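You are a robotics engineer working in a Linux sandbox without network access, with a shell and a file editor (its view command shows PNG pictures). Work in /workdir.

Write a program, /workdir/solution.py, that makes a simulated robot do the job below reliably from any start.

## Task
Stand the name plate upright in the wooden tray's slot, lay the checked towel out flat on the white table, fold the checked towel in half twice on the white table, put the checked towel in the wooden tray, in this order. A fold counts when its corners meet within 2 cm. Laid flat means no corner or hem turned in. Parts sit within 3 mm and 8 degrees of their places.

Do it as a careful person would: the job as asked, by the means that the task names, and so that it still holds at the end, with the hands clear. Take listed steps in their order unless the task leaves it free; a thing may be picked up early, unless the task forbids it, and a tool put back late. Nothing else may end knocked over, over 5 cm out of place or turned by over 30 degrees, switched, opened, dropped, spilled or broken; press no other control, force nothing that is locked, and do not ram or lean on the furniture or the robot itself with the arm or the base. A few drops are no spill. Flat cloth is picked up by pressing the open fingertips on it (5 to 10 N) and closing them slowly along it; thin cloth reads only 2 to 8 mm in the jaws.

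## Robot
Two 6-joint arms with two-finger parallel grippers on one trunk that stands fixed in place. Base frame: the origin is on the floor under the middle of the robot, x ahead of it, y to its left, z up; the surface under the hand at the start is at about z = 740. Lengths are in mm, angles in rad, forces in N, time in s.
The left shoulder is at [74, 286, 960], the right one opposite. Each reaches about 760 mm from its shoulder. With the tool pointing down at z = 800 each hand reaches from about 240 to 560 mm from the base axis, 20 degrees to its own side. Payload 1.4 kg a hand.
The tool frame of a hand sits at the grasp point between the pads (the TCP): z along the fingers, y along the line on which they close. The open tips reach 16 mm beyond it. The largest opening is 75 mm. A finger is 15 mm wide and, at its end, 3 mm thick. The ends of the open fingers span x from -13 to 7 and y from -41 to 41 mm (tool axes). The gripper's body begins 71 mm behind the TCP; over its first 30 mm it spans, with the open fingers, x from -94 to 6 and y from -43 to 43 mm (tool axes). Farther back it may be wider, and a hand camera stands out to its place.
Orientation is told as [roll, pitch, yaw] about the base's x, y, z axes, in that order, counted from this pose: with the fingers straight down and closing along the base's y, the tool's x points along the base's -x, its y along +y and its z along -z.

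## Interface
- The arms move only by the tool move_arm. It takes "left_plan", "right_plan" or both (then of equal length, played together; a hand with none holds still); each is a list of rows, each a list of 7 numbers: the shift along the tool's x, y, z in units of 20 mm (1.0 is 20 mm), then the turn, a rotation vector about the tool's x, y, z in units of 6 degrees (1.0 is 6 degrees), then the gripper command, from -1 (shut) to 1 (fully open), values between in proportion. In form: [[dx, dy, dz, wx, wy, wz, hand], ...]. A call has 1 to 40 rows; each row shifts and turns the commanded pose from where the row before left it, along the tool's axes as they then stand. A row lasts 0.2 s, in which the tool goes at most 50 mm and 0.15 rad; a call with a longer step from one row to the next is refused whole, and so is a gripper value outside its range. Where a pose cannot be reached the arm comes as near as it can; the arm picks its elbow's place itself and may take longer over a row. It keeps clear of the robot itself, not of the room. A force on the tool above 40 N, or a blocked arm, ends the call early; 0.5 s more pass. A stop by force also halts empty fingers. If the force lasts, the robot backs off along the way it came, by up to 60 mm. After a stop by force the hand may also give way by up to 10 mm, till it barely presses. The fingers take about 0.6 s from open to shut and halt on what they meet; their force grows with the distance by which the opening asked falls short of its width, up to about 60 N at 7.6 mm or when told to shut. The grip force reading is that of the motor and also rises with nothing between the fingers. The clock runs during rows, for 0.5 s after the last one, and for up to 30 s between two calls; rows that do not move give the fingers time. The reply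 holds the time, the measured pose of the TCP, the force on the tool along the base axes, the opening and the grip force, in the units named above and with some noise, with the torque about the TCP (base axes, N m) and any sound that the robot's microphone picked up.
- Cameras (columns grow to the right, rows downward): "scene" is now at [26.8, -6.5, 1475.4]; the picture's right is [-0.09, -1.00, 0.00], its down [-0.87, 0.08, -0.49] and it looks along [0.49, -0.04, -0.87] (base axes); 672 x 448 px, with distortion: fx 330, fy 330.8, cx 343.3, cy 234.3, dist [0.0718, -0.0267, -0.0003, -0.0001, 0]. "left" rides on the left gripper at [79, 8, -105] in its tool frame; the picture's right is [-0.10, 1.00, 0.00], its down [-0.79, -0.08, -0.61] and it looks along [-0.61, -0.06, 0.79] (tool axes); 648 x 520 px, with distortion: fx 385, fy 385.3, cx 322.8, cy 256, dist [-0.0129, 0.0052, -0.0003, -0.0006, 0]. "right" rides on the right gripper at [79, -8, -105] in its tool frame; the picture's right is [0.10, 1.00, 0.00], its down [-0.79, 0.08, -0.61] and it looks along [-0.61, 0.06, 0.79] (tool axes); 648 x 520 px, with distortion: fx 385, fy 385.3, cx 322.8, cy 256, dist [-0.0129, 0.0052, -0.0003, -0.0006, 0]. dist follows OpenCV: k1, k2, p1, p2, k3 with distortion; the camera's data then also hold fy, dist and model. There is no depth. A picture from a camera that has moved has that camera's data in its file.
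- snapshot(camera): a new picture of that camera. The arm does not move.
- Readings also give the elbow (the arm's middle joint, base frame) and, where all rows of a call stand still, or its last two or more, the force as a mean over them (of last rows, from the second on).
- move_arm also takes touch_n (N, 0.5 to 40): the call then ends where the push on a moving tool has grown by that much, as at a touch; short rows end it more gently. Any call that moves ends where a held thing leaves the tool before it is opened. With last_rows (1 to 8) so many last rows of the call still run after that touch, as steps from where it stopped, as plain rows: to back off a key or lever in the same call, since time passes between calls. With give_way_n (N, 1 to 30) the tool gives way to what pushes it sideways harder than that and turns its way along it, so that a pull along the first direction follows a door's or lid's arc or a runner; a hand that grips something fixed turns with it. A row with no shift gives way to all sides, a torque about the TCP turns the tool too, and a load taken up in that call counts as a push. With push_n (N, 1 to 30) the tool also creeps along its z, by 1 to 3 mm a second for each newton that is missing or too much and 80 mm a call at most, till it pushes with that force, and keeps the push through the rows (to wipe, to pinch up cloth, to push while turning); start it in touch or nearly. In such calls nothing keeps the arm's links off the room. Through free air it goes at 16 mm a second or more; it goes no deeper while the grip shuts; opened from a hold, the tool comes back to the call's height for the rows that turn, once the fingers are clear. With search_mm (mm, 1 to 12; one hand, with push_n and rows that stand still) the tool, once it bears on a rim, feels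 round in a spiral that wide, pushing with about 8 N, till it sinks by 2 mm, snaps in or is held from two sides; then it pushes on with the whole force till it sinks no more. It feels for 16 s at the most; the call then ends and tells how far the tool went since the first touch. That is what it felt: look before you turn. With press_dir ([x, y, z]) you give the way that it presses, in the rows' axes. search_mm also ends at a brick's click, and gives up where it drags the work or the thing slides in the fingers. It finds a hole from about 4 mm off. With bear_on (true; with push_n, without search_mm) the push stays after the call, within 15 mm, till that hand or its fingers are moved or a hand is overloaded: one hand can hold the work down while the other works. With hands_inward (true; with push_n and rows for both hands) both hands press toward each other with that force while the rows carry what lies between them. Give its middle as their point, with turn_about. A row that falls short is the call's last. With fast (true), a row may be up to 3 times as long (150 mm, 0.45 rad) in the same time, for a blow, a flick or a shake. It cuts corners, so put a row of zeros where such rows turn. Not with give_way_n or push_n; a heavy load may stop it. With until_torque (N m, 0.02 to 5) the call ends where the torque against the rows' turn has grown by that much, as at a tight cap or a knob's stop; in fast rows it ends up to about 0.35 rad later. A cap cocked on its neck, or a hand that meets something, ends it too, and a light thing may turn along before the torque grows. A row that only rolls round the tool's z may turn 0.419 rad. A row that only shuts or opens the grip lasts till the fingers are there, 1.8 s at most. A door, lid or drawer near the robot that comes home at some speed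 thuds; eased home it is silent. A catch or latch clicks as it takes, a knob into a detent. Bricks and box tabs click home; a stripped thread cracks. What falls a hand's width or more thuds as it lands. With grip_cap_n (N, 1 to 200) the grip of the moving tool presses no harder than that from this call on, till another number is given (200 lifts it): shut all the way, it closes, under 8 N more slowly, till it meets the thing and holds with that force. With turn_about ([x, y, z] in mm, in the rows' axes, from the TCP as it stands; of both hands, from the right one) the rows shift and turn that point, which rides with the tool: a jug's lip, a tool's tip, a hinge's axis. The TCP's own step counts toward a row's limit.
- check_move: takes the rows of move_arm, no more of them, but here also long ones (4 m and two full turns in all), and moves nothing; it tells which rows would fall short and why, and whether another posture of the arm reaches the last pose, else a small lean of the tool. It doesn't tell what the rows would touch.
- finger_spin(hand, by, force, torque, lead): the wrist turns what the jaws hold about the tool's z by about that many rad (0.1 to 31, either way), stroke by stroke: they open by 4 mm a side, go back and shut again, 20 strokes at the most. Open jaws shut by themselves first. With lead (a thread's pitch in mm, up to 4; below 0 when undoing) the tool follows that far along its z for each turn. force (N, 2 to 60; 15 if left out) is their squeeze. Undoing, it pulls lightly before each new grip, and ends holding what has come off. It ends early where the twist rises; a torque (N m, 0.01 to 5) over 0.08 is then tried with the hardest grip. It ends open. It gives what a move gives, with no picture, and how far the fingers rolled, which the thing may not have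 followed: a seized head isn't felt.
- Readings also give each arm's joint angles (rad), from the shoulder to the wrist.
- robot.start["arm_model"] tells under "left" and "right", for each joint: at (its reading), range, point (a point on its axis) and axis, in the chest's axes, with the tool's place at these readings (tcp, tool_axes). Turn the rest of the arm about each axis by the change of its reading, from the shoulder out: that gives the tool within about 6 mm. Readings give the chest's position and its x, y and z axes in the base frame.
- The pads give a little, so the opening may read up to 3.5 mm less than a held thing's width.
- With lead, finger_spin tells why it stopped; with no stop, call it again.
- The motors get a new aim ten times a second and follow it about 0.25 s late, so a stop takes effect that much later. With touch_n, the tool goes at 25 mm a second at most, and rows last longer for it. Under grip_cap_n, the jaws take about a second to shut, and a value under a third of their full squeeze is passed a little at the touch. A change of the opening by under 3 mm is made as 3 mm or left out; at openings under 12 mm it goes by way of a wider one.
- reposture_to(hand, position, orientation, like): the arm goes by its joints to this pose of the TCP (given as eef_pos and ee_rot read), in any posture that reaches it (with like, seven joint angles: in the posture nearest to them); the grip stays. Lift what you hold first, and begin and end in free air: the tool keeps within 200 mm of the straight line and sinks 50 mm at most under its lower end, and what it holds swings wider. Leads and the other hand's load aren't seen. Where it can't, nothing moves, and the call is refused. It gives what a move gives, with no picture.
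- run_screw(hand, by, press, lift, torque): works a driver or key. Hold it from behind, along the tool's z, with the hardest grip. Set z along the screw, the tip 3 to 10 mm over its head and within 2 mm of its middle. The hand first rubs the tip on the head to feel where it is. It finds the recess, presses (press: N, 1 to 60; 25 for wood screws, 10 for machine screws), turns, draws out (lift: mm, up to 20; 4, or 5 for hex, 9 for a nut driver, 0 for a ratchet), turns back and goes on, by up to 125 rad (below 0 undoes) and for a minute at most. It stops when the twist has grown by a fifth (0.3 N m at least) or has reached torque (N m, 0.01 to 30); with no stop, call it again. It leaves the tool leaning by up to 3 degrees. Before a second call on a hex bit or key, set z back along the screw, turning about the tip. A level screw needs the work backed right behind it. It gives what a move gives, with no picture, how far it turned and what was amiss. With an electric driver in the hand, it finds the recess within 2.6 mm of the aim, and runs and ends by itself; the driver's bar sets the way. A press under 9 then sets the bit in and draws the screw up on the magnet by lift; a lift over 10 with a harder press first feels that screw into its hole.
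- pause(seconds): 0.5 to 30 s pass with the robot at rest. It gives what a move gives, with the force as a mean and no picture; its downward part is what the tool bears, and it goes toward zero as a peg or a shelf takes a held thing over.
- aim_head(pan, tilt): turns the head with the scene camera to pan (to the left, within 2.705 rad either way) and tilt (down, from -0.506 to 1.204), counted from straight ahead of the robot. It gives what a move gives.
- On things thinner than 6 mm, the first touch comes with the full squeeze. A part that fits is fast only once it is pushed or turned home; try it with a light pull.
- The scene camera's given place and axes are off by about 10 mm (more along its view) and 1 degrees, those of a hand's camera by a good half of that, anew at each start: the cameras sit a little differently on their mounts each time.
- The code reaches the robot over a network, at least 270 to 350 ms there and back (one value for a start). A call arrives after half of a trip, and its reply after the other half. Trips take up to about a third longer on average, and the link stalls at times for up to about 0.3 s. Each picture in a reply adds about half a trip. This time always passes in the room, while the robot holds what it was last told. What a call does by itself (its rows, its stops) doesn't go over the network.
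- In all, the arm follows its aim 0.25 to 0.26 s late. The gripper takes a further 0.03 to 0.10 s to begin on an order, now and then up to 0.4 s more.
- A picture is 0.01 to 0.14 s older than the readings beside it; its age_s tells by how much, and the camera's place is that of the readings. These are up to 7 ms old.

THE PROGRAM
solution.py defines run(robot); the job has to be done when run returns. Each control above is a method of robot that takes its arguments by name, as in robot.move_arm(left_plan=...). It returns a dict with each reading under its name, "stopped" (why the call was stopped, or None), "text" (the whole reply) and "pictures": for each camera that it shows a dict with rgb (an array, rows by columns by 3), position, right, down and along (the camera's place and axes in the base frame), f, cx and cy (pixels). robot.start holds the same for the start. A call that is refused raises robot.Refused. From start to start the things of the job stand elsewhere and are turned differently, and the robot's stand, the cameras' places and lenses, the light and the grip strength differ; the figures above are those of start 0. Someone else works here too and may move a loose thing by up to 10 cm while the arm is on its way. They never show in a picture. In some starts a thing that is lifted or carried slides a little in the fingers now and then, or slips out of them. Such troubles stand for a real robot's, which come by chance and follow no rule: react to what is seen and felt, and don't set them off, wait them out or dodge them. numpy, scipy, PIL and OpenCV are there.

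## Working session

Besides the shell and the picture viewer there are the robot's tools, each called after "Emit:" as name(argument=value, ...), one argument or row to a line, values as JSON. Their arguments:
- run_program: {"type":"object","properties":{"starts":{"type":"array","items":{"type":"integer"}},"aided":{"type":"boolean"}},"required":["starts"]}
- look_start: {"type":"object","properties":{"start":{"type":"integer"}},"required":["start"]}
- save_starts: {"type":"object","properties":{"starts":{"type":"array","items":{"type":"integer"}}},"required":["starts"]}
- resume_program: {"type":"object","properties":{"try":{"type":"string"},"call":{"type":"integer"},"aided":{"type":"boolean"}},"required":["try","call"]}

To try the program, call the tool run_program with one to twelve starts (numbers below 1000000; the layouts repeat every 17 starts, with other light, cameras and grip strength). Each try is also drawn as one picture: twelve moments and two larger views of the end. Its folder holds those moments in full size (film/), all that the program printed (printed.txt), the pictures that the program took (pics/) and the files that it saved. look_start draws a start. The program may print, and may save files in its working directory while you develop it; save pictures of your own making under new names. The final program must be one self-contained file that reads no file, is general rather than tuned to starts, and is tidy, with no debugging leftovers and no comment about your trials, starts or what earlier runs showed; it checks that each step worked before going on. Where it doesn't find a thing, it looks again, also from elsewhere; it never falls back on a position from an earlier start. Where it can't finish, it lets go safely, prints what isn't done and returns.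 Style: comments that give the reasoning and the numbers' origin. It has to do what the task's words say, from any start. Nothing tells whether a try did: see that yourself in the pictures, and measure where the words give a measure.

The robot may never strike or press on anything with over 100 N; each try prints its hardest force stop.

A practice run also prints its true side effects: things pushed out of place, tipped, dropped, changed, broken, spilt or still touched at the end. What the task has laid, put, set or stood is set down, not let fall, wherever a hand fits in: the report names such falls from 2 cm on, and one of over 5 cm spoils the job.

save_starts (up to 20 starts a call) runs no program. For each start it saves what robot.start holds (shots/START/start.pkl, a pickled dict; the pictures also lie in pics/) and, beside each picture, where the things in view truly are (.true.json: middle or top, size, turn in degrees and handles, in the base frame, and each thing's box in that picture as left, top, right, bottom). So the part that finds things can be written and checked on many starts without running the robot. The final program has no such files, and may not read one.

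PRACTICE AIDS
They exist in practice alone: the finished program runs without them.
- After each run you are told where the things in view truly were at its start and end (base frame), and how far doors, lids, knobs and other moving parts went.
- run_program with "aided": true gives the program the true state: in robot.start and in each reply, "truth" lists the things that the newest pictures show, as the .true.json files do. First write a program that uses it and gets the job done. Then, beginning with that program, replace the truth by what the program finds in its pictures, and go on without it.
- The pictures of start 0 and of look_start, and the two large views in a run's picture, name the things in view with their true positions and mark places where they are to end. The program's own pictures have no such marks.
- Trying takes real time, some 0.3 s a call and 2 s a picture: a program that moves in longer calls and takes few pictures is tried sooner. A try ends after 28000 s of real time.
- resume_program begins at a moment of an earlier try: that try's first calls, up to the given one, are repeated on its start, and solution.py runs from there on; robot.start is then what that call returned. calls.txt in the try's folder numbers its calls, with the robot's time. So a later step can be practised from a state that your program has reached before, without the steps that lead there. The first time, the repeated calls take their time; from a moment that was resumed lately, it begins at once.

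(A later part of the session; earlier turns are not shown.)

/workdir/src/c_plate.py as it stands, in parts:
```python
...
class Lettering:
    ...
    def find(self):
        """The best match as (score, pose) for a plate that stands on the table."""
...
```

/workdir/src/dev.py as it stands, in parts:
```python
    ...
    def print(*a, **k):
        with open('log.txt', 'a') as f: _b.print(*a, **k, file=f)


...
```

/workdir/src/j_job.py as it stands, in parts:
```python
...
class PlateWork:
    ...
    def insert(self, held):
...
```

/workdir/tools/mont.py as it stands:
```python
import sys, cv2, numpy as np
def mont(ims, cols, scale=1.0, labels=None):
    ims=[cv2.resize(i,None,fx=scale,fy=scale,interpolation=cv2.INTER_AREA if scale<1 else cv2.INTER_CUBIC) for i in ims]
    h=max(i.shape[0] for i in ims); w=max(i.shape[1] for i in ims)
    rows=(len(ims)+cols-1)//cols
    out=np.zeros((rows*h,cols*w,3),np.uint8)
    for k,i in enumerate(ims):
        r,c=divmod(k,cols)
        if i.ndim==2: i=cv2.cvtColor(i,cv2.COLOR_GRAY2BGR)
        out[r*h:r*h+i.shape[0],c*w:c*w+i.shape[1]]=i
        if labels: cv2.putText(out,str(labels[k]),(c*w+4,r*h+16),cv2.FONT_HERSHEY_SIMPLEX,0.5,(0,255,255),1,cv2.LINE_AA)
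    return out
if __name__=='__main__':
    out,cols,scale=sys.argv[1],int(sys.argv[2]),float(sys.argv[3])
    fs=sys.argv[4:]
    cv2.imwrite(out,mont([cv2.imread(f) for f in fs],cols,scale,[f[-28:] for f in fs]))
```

View /workdir/tmp/a.png

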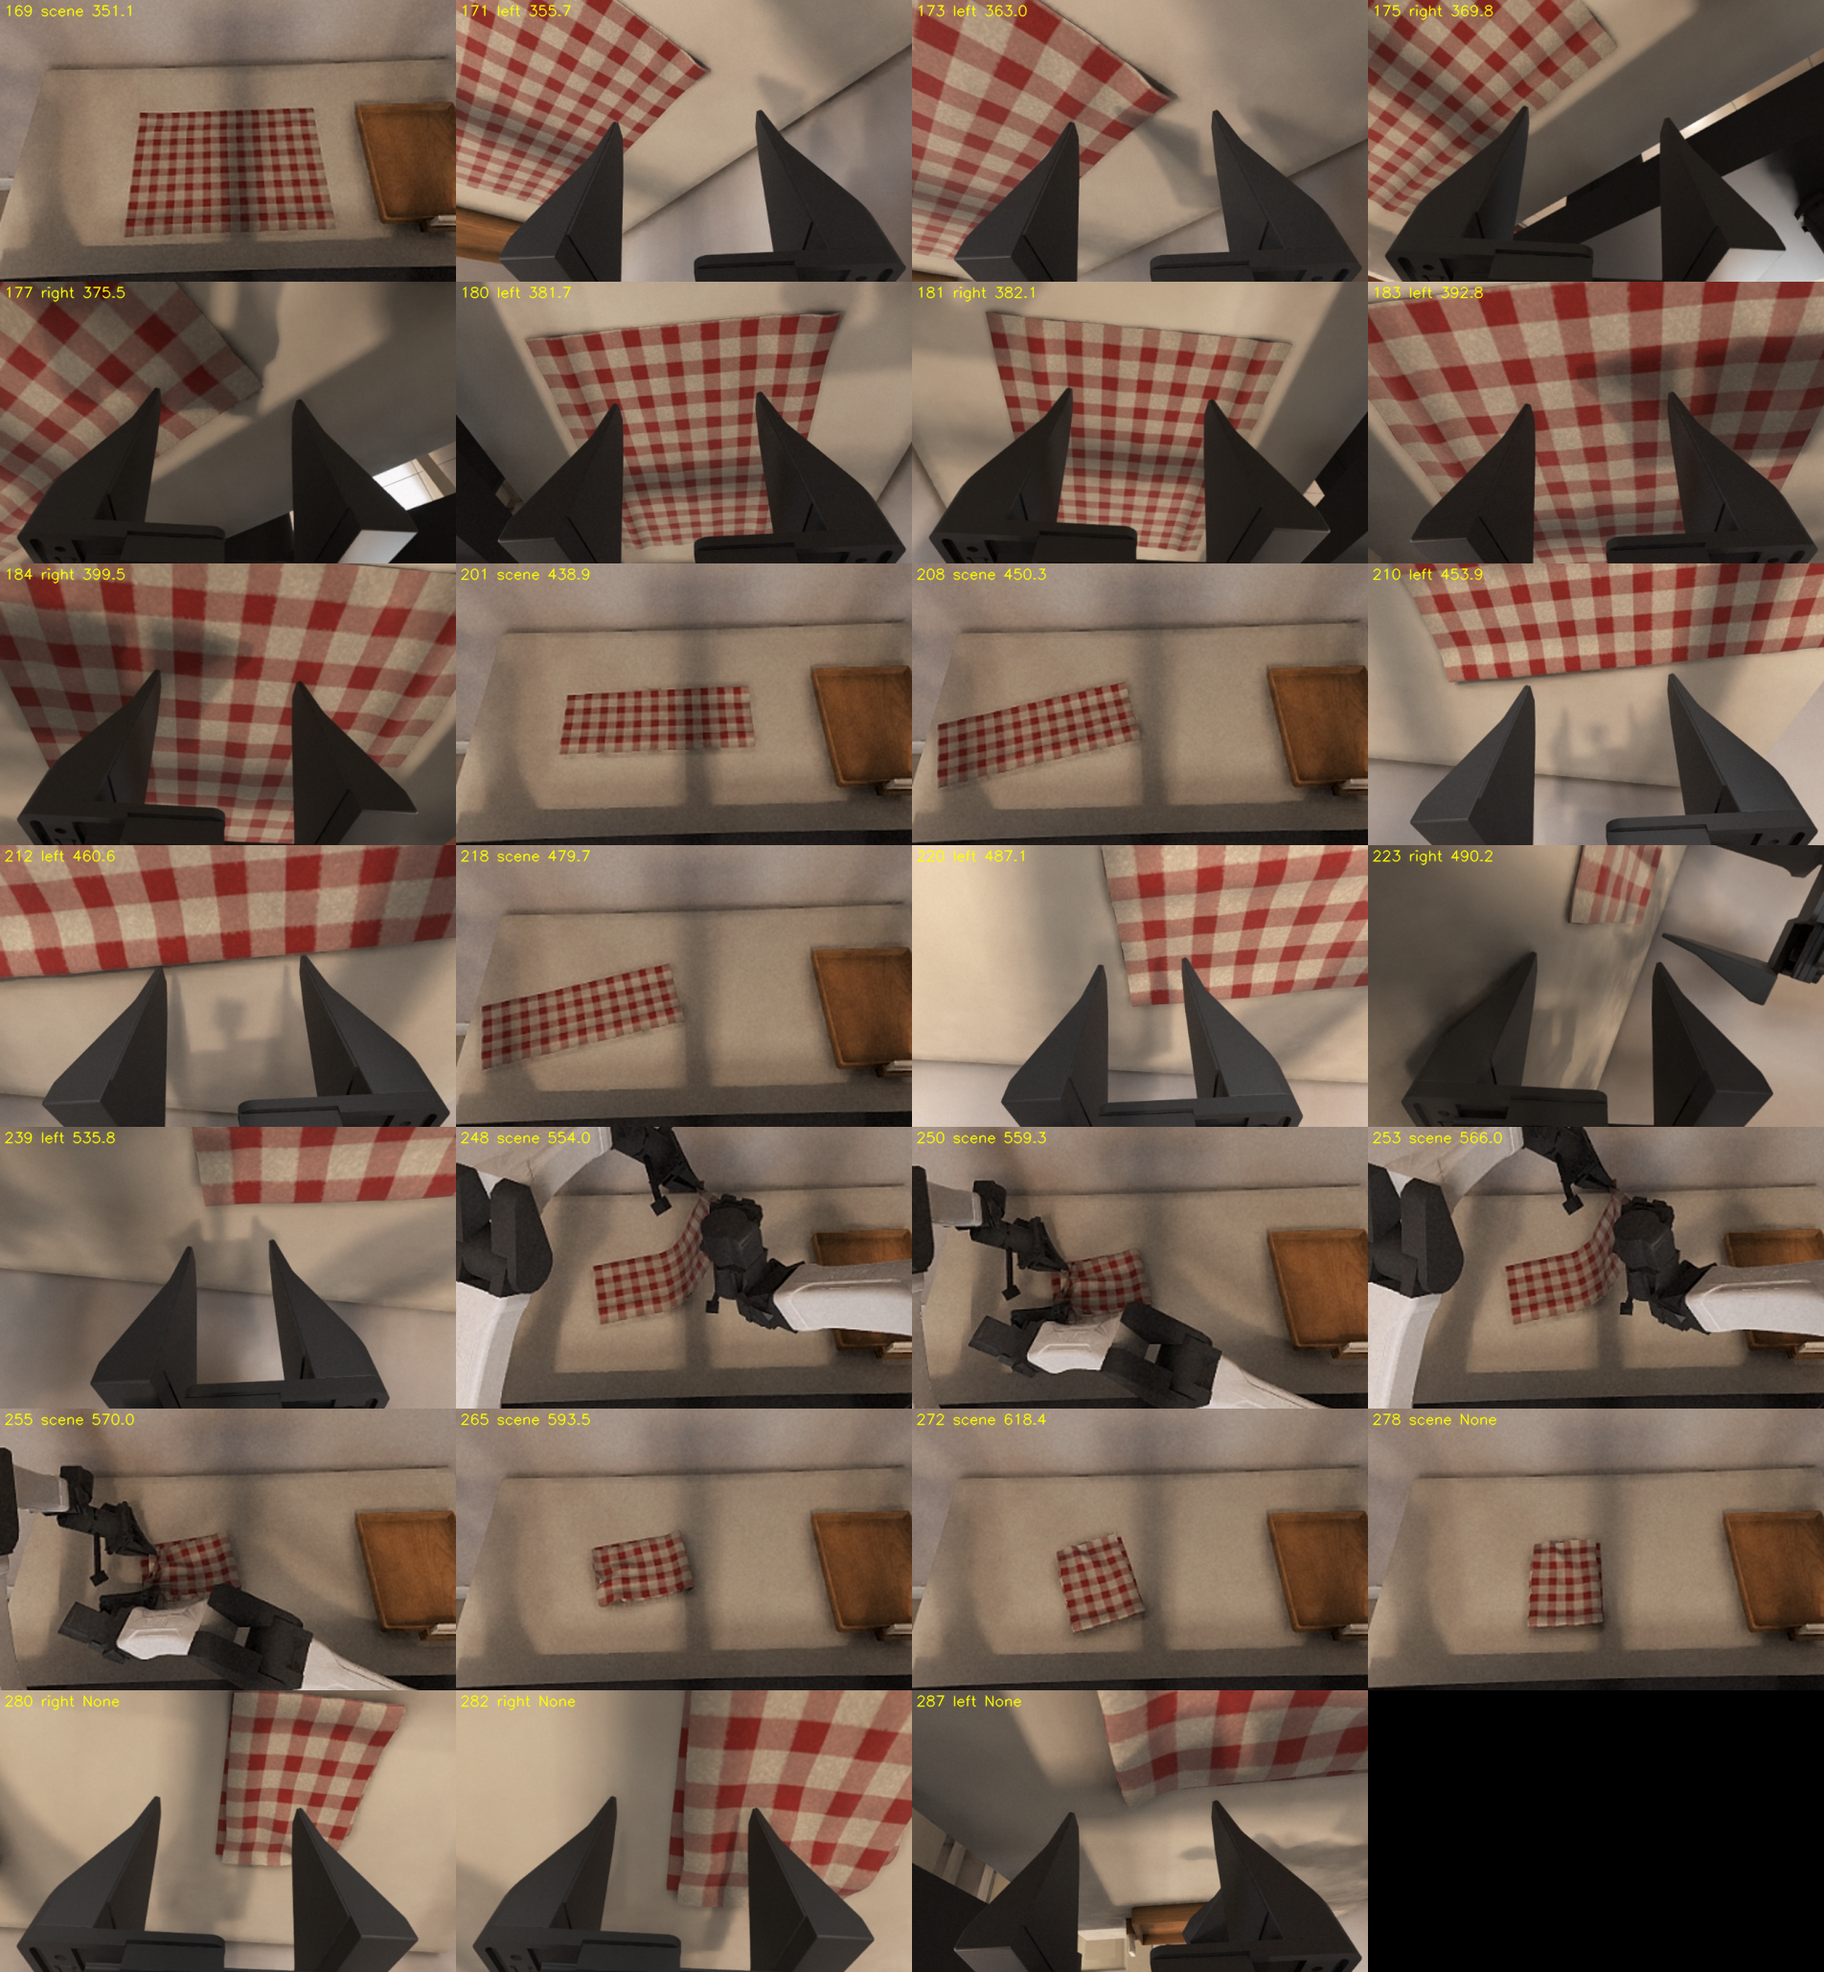

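View /workdir/tmp/b.png

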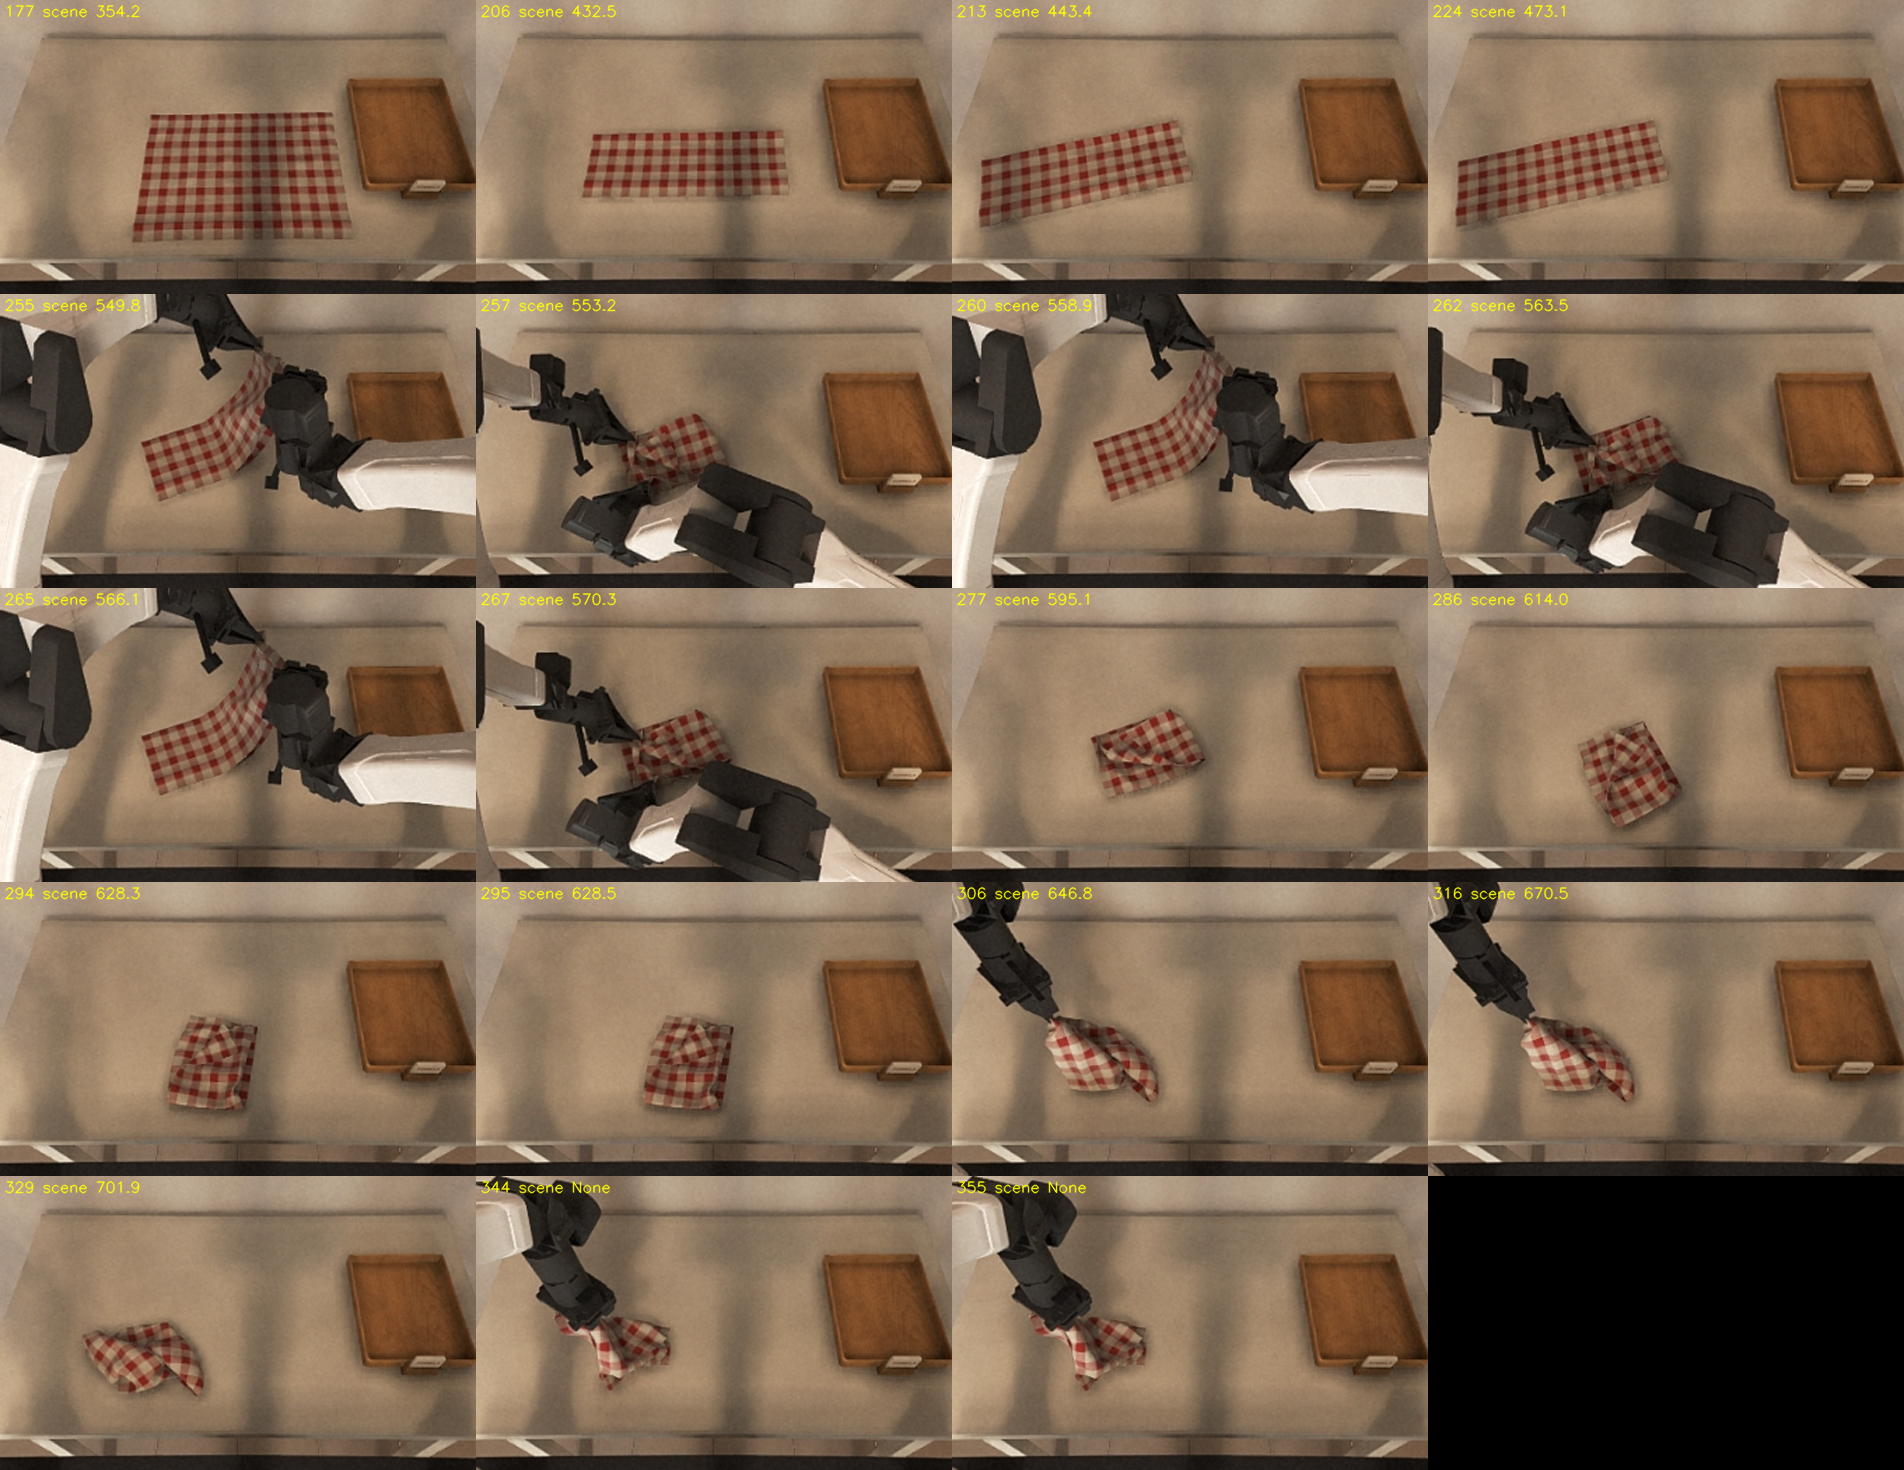

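View /workdir/tmp/c.png

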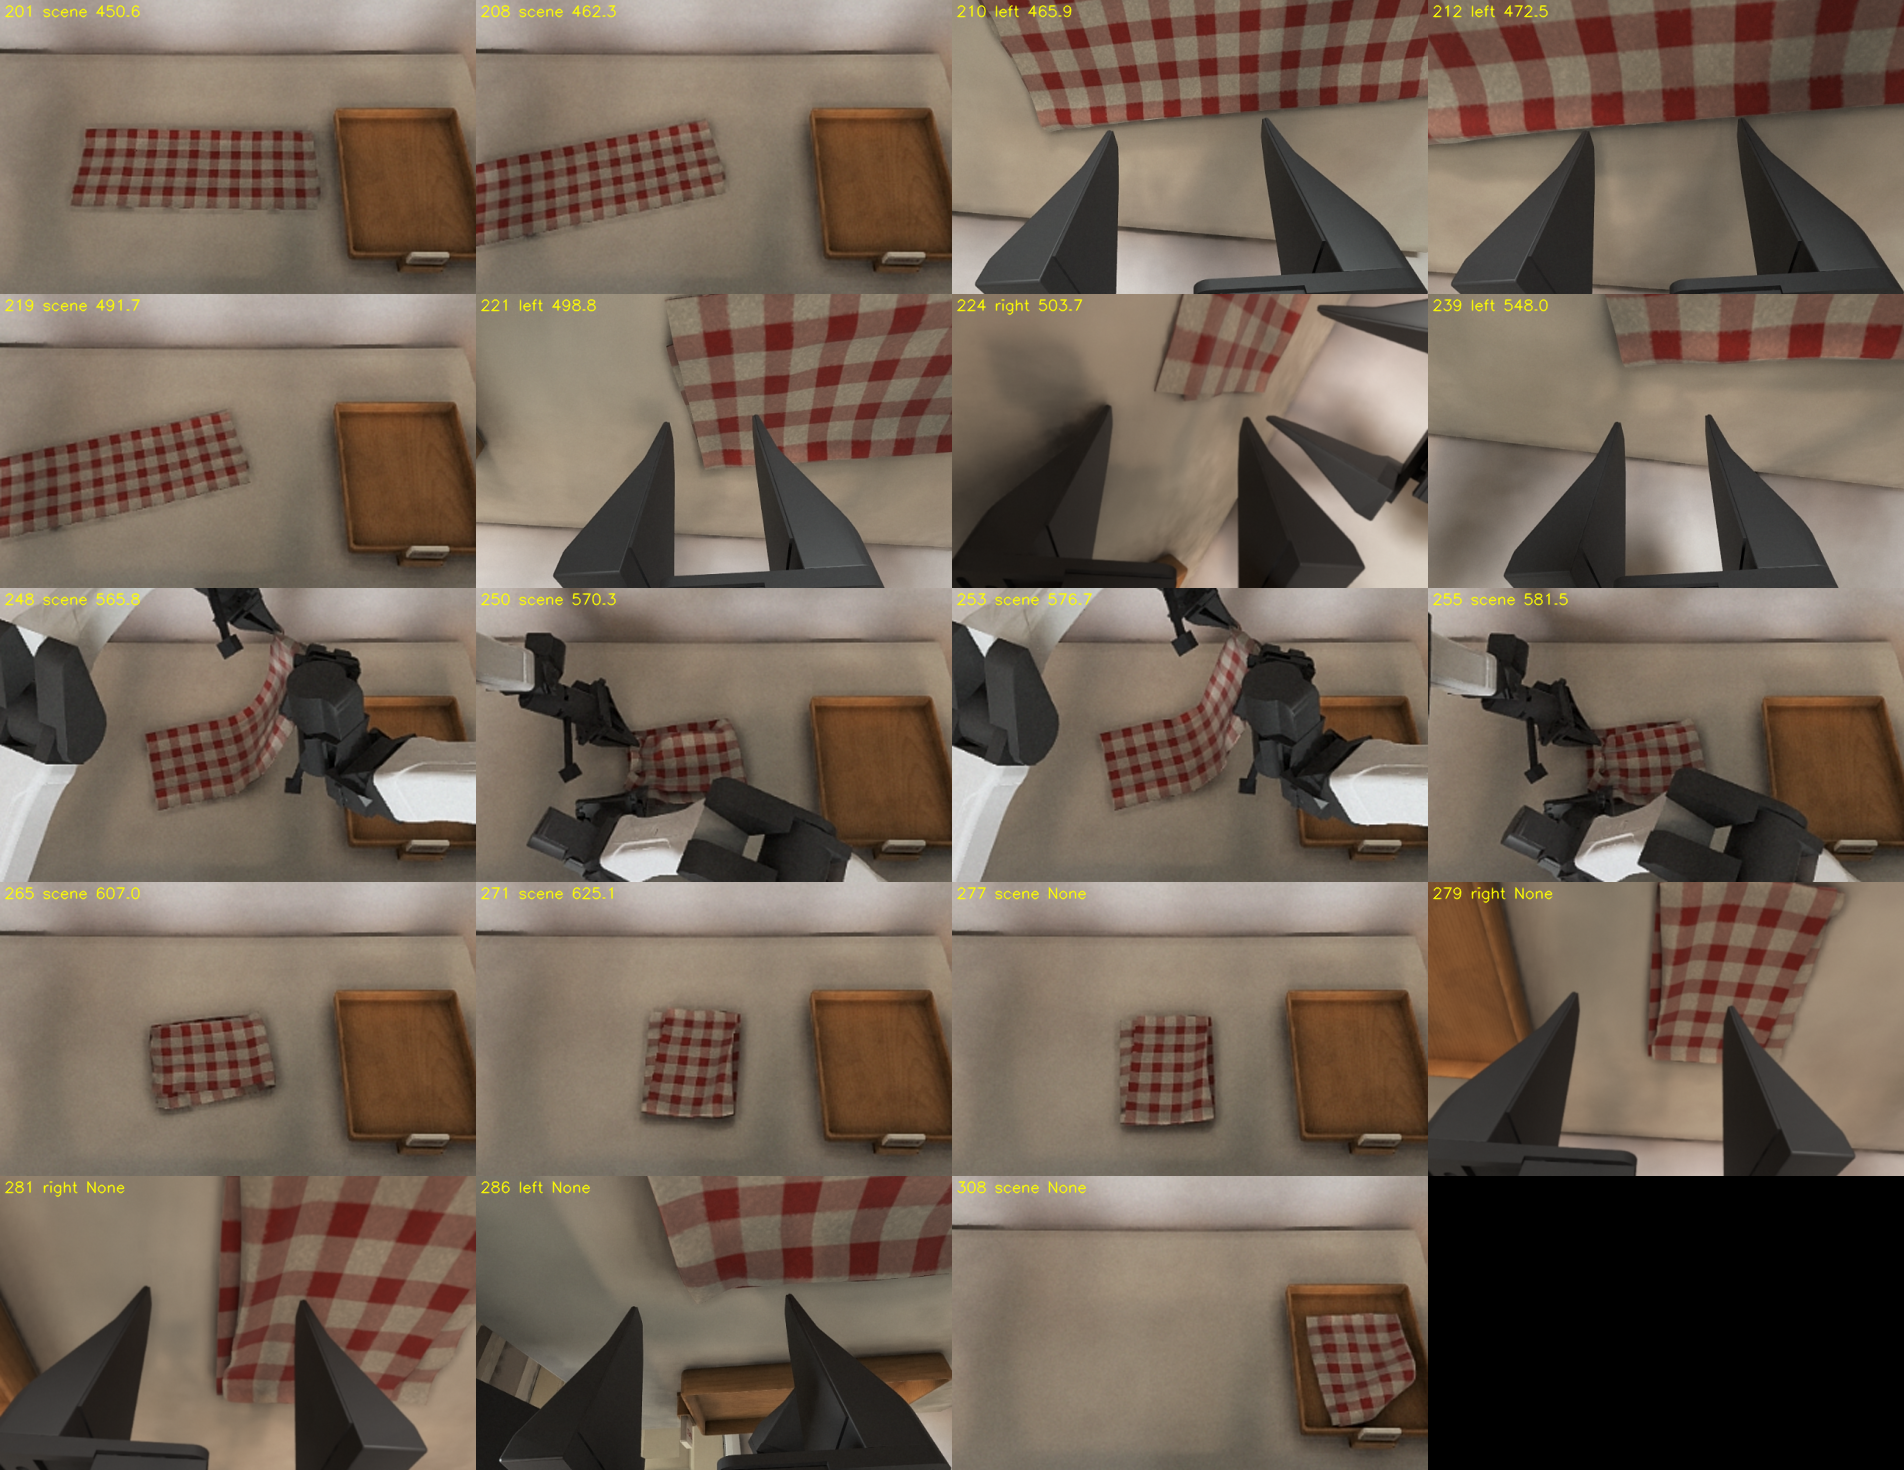

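View /workdir/tmp/d.png

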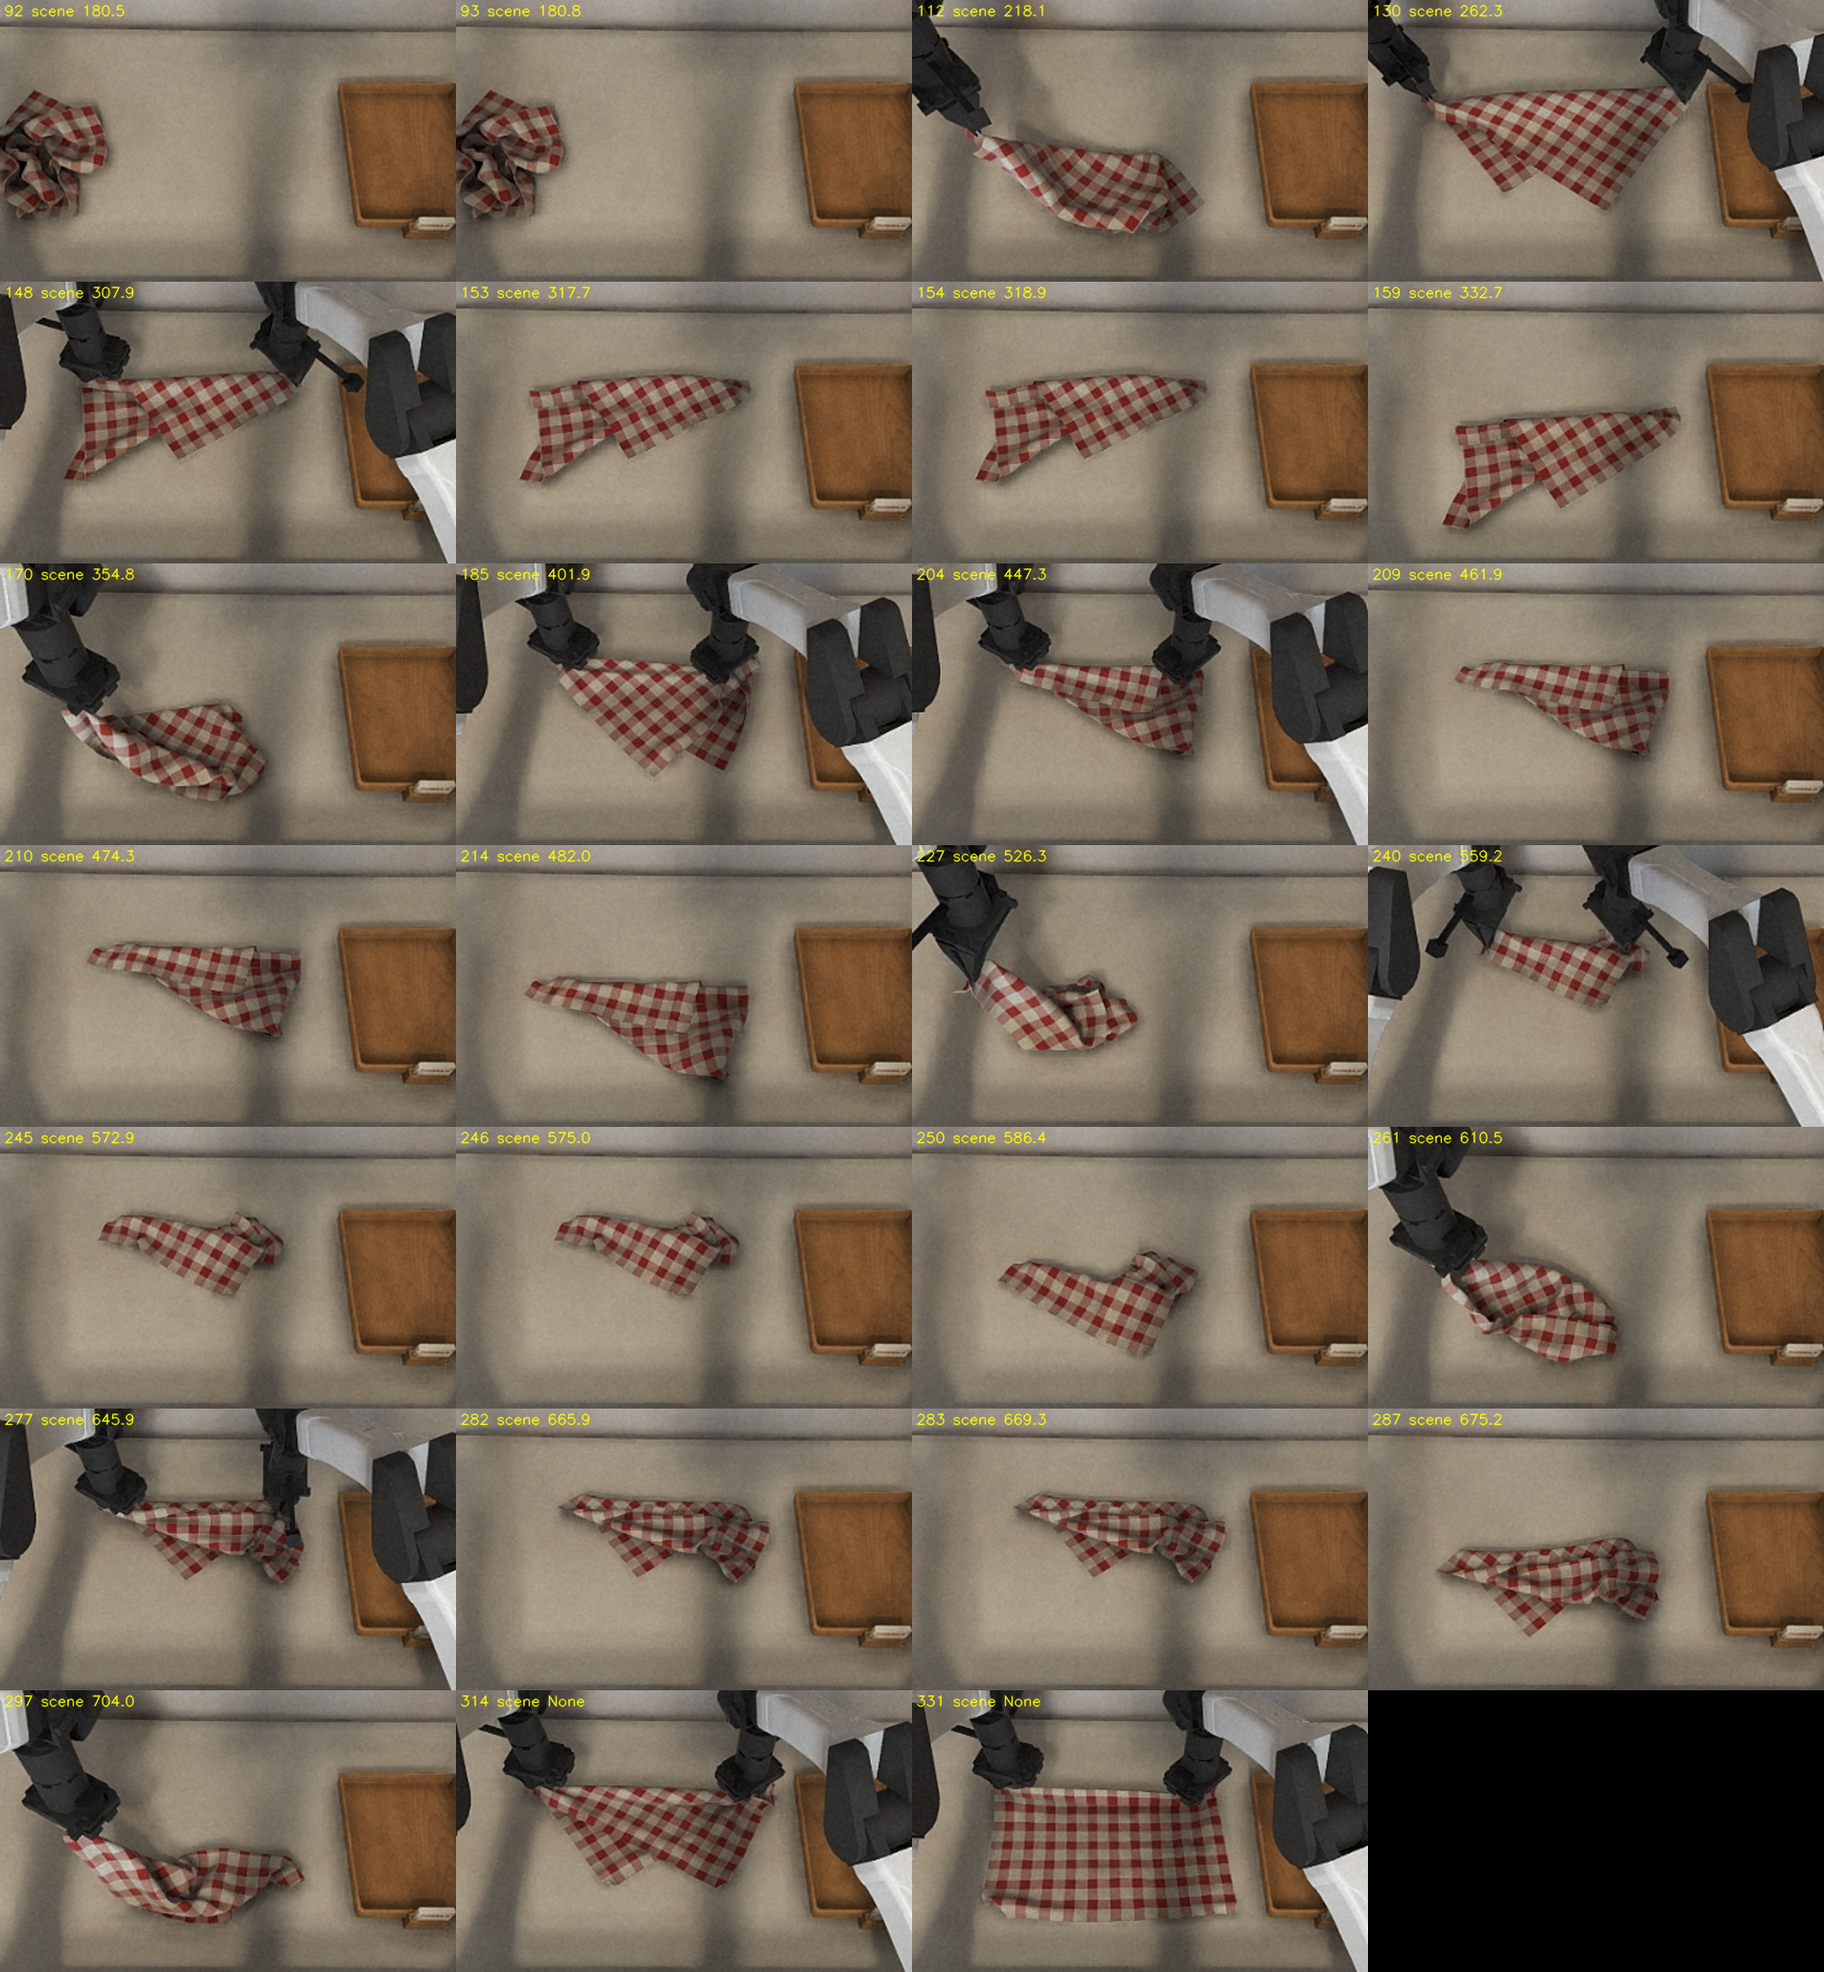

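```bash
cd /workdir; cat > tools/cmp.py <<'E'
import sys,glob,cv2,json,numpy as np
sys.path.insert(0,'/workdir/tools')
from mont import mont
A,B,na,nb=[],[],[],[]
for s in (3012,8016,9003,1003,2007,4016,5004,6008,7012,10007,11013):
    fs=sorted(glob.glob(f'runs/152_start{s}/pics/*.png')); c=[f.split('_')[-1][0] for f in fs]; seq=''.join(c)
    k=seq.find('slrlss',25)
    print(s,seq[19:],k)
    l,r,l2=(cv2.imread(fs[k+i]) for i in (1,2,3))
    A+=[l[20:330,150:500],r[20:330,150:500]]; na+=[f'{s} L',f'{s} R']
    j=k+4
    while j<len(seq) and seq[j]=='s': j+=1
    if s==8016: j-=3
    for i in (j-3,):
        im=cv2.imread(fs[i]); B.append(cv2.resize(im[165:285,235:385],None,fx=3,fy=3,interpolation=cv2.INTER_CUBIC)); nb.append(f'{s} {fs[i][-13:]}')
    im=cv2.imread(fs[min(j,len(fs)-1)]); B.append(cv2.resize(im[0:360,130:580],(450,360))); nb.append(f'{s} {fs[min(j,len(fs)-1)][-13:]}')
cv2.imwrite('tmp/a.png',mont(A,6,0.92,na)); cv2.imwrite('tmp/b.png',mont(B,4,0.9,nb))
E
python3 tools/cmp.py; ls runs/152_start3012/film runs/152_start8016/film runs/152_start9003/film | tr '\n' ' '
```

```text
3012 sssslsrsrsslrlrsllrrlrlrssllslrlsssssssrrls 47
8016 sssssslsrsrsslrlrsrrlllrlrssllslrlssssssssssllsrsrslllsrsr 49
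9003 rssssslsrsrsslrlrsrrlllrlrssllslrlsssssssrrls 49
1003 ssssssslsrsrsslrlrsrrlllrlrssllslrlsssssrrls 50
2007 lrrrrsrrrrrrssssssslsrsrsslrlrsllrrlrlrssllslrlsssssssrrls 62
4016 rrssssssslsrsrsslrlrsrrlllrlrssllslrlssssrrls 52
5004 sssslsrsrsslrlrsllrrlrlrssllslrlssssrrls 47
6008 sssssslsrsrsslrlrsrrlllrlrssllslrlsssssssrrls 49
7012 ssssssslsrsrsslrlrsrrlllrlrssllslrlssssssrrls 50
10007 rssssslsrsrsslrlrsrrlllrlrssllslrlsssssrrls 49
11013 sssssslsrsrsslrlrsrrlllrlrssllslrlsssssrrls 49
runs/152_start3012/film: 00_0s.png 01_28s.png 02_79s.png 03_114s.png 04_159s.png 05_207s.png 06_320s.png 07_400s.png 08_465s.png 09_487s.png 10_576s.png 11_621s.png  runs/152_start8016/film: 00_0s.png 01_39s.png 02_89s.png 03_137s.png 04_189s.png 05_271s.png 06_369s.png 07_446s.png 08_482s.png 09_559s.png 10_629s.png 11_731s.png  runs/152_start9003/film: 00_0s.png 01_25s.png 02_80s.png 03_115s.png 04_159s.png 05_211s.png 06_317s.png 07_413s.png 08_476s.png 09_499s.png 10_588s.png 11_626s.png 
```

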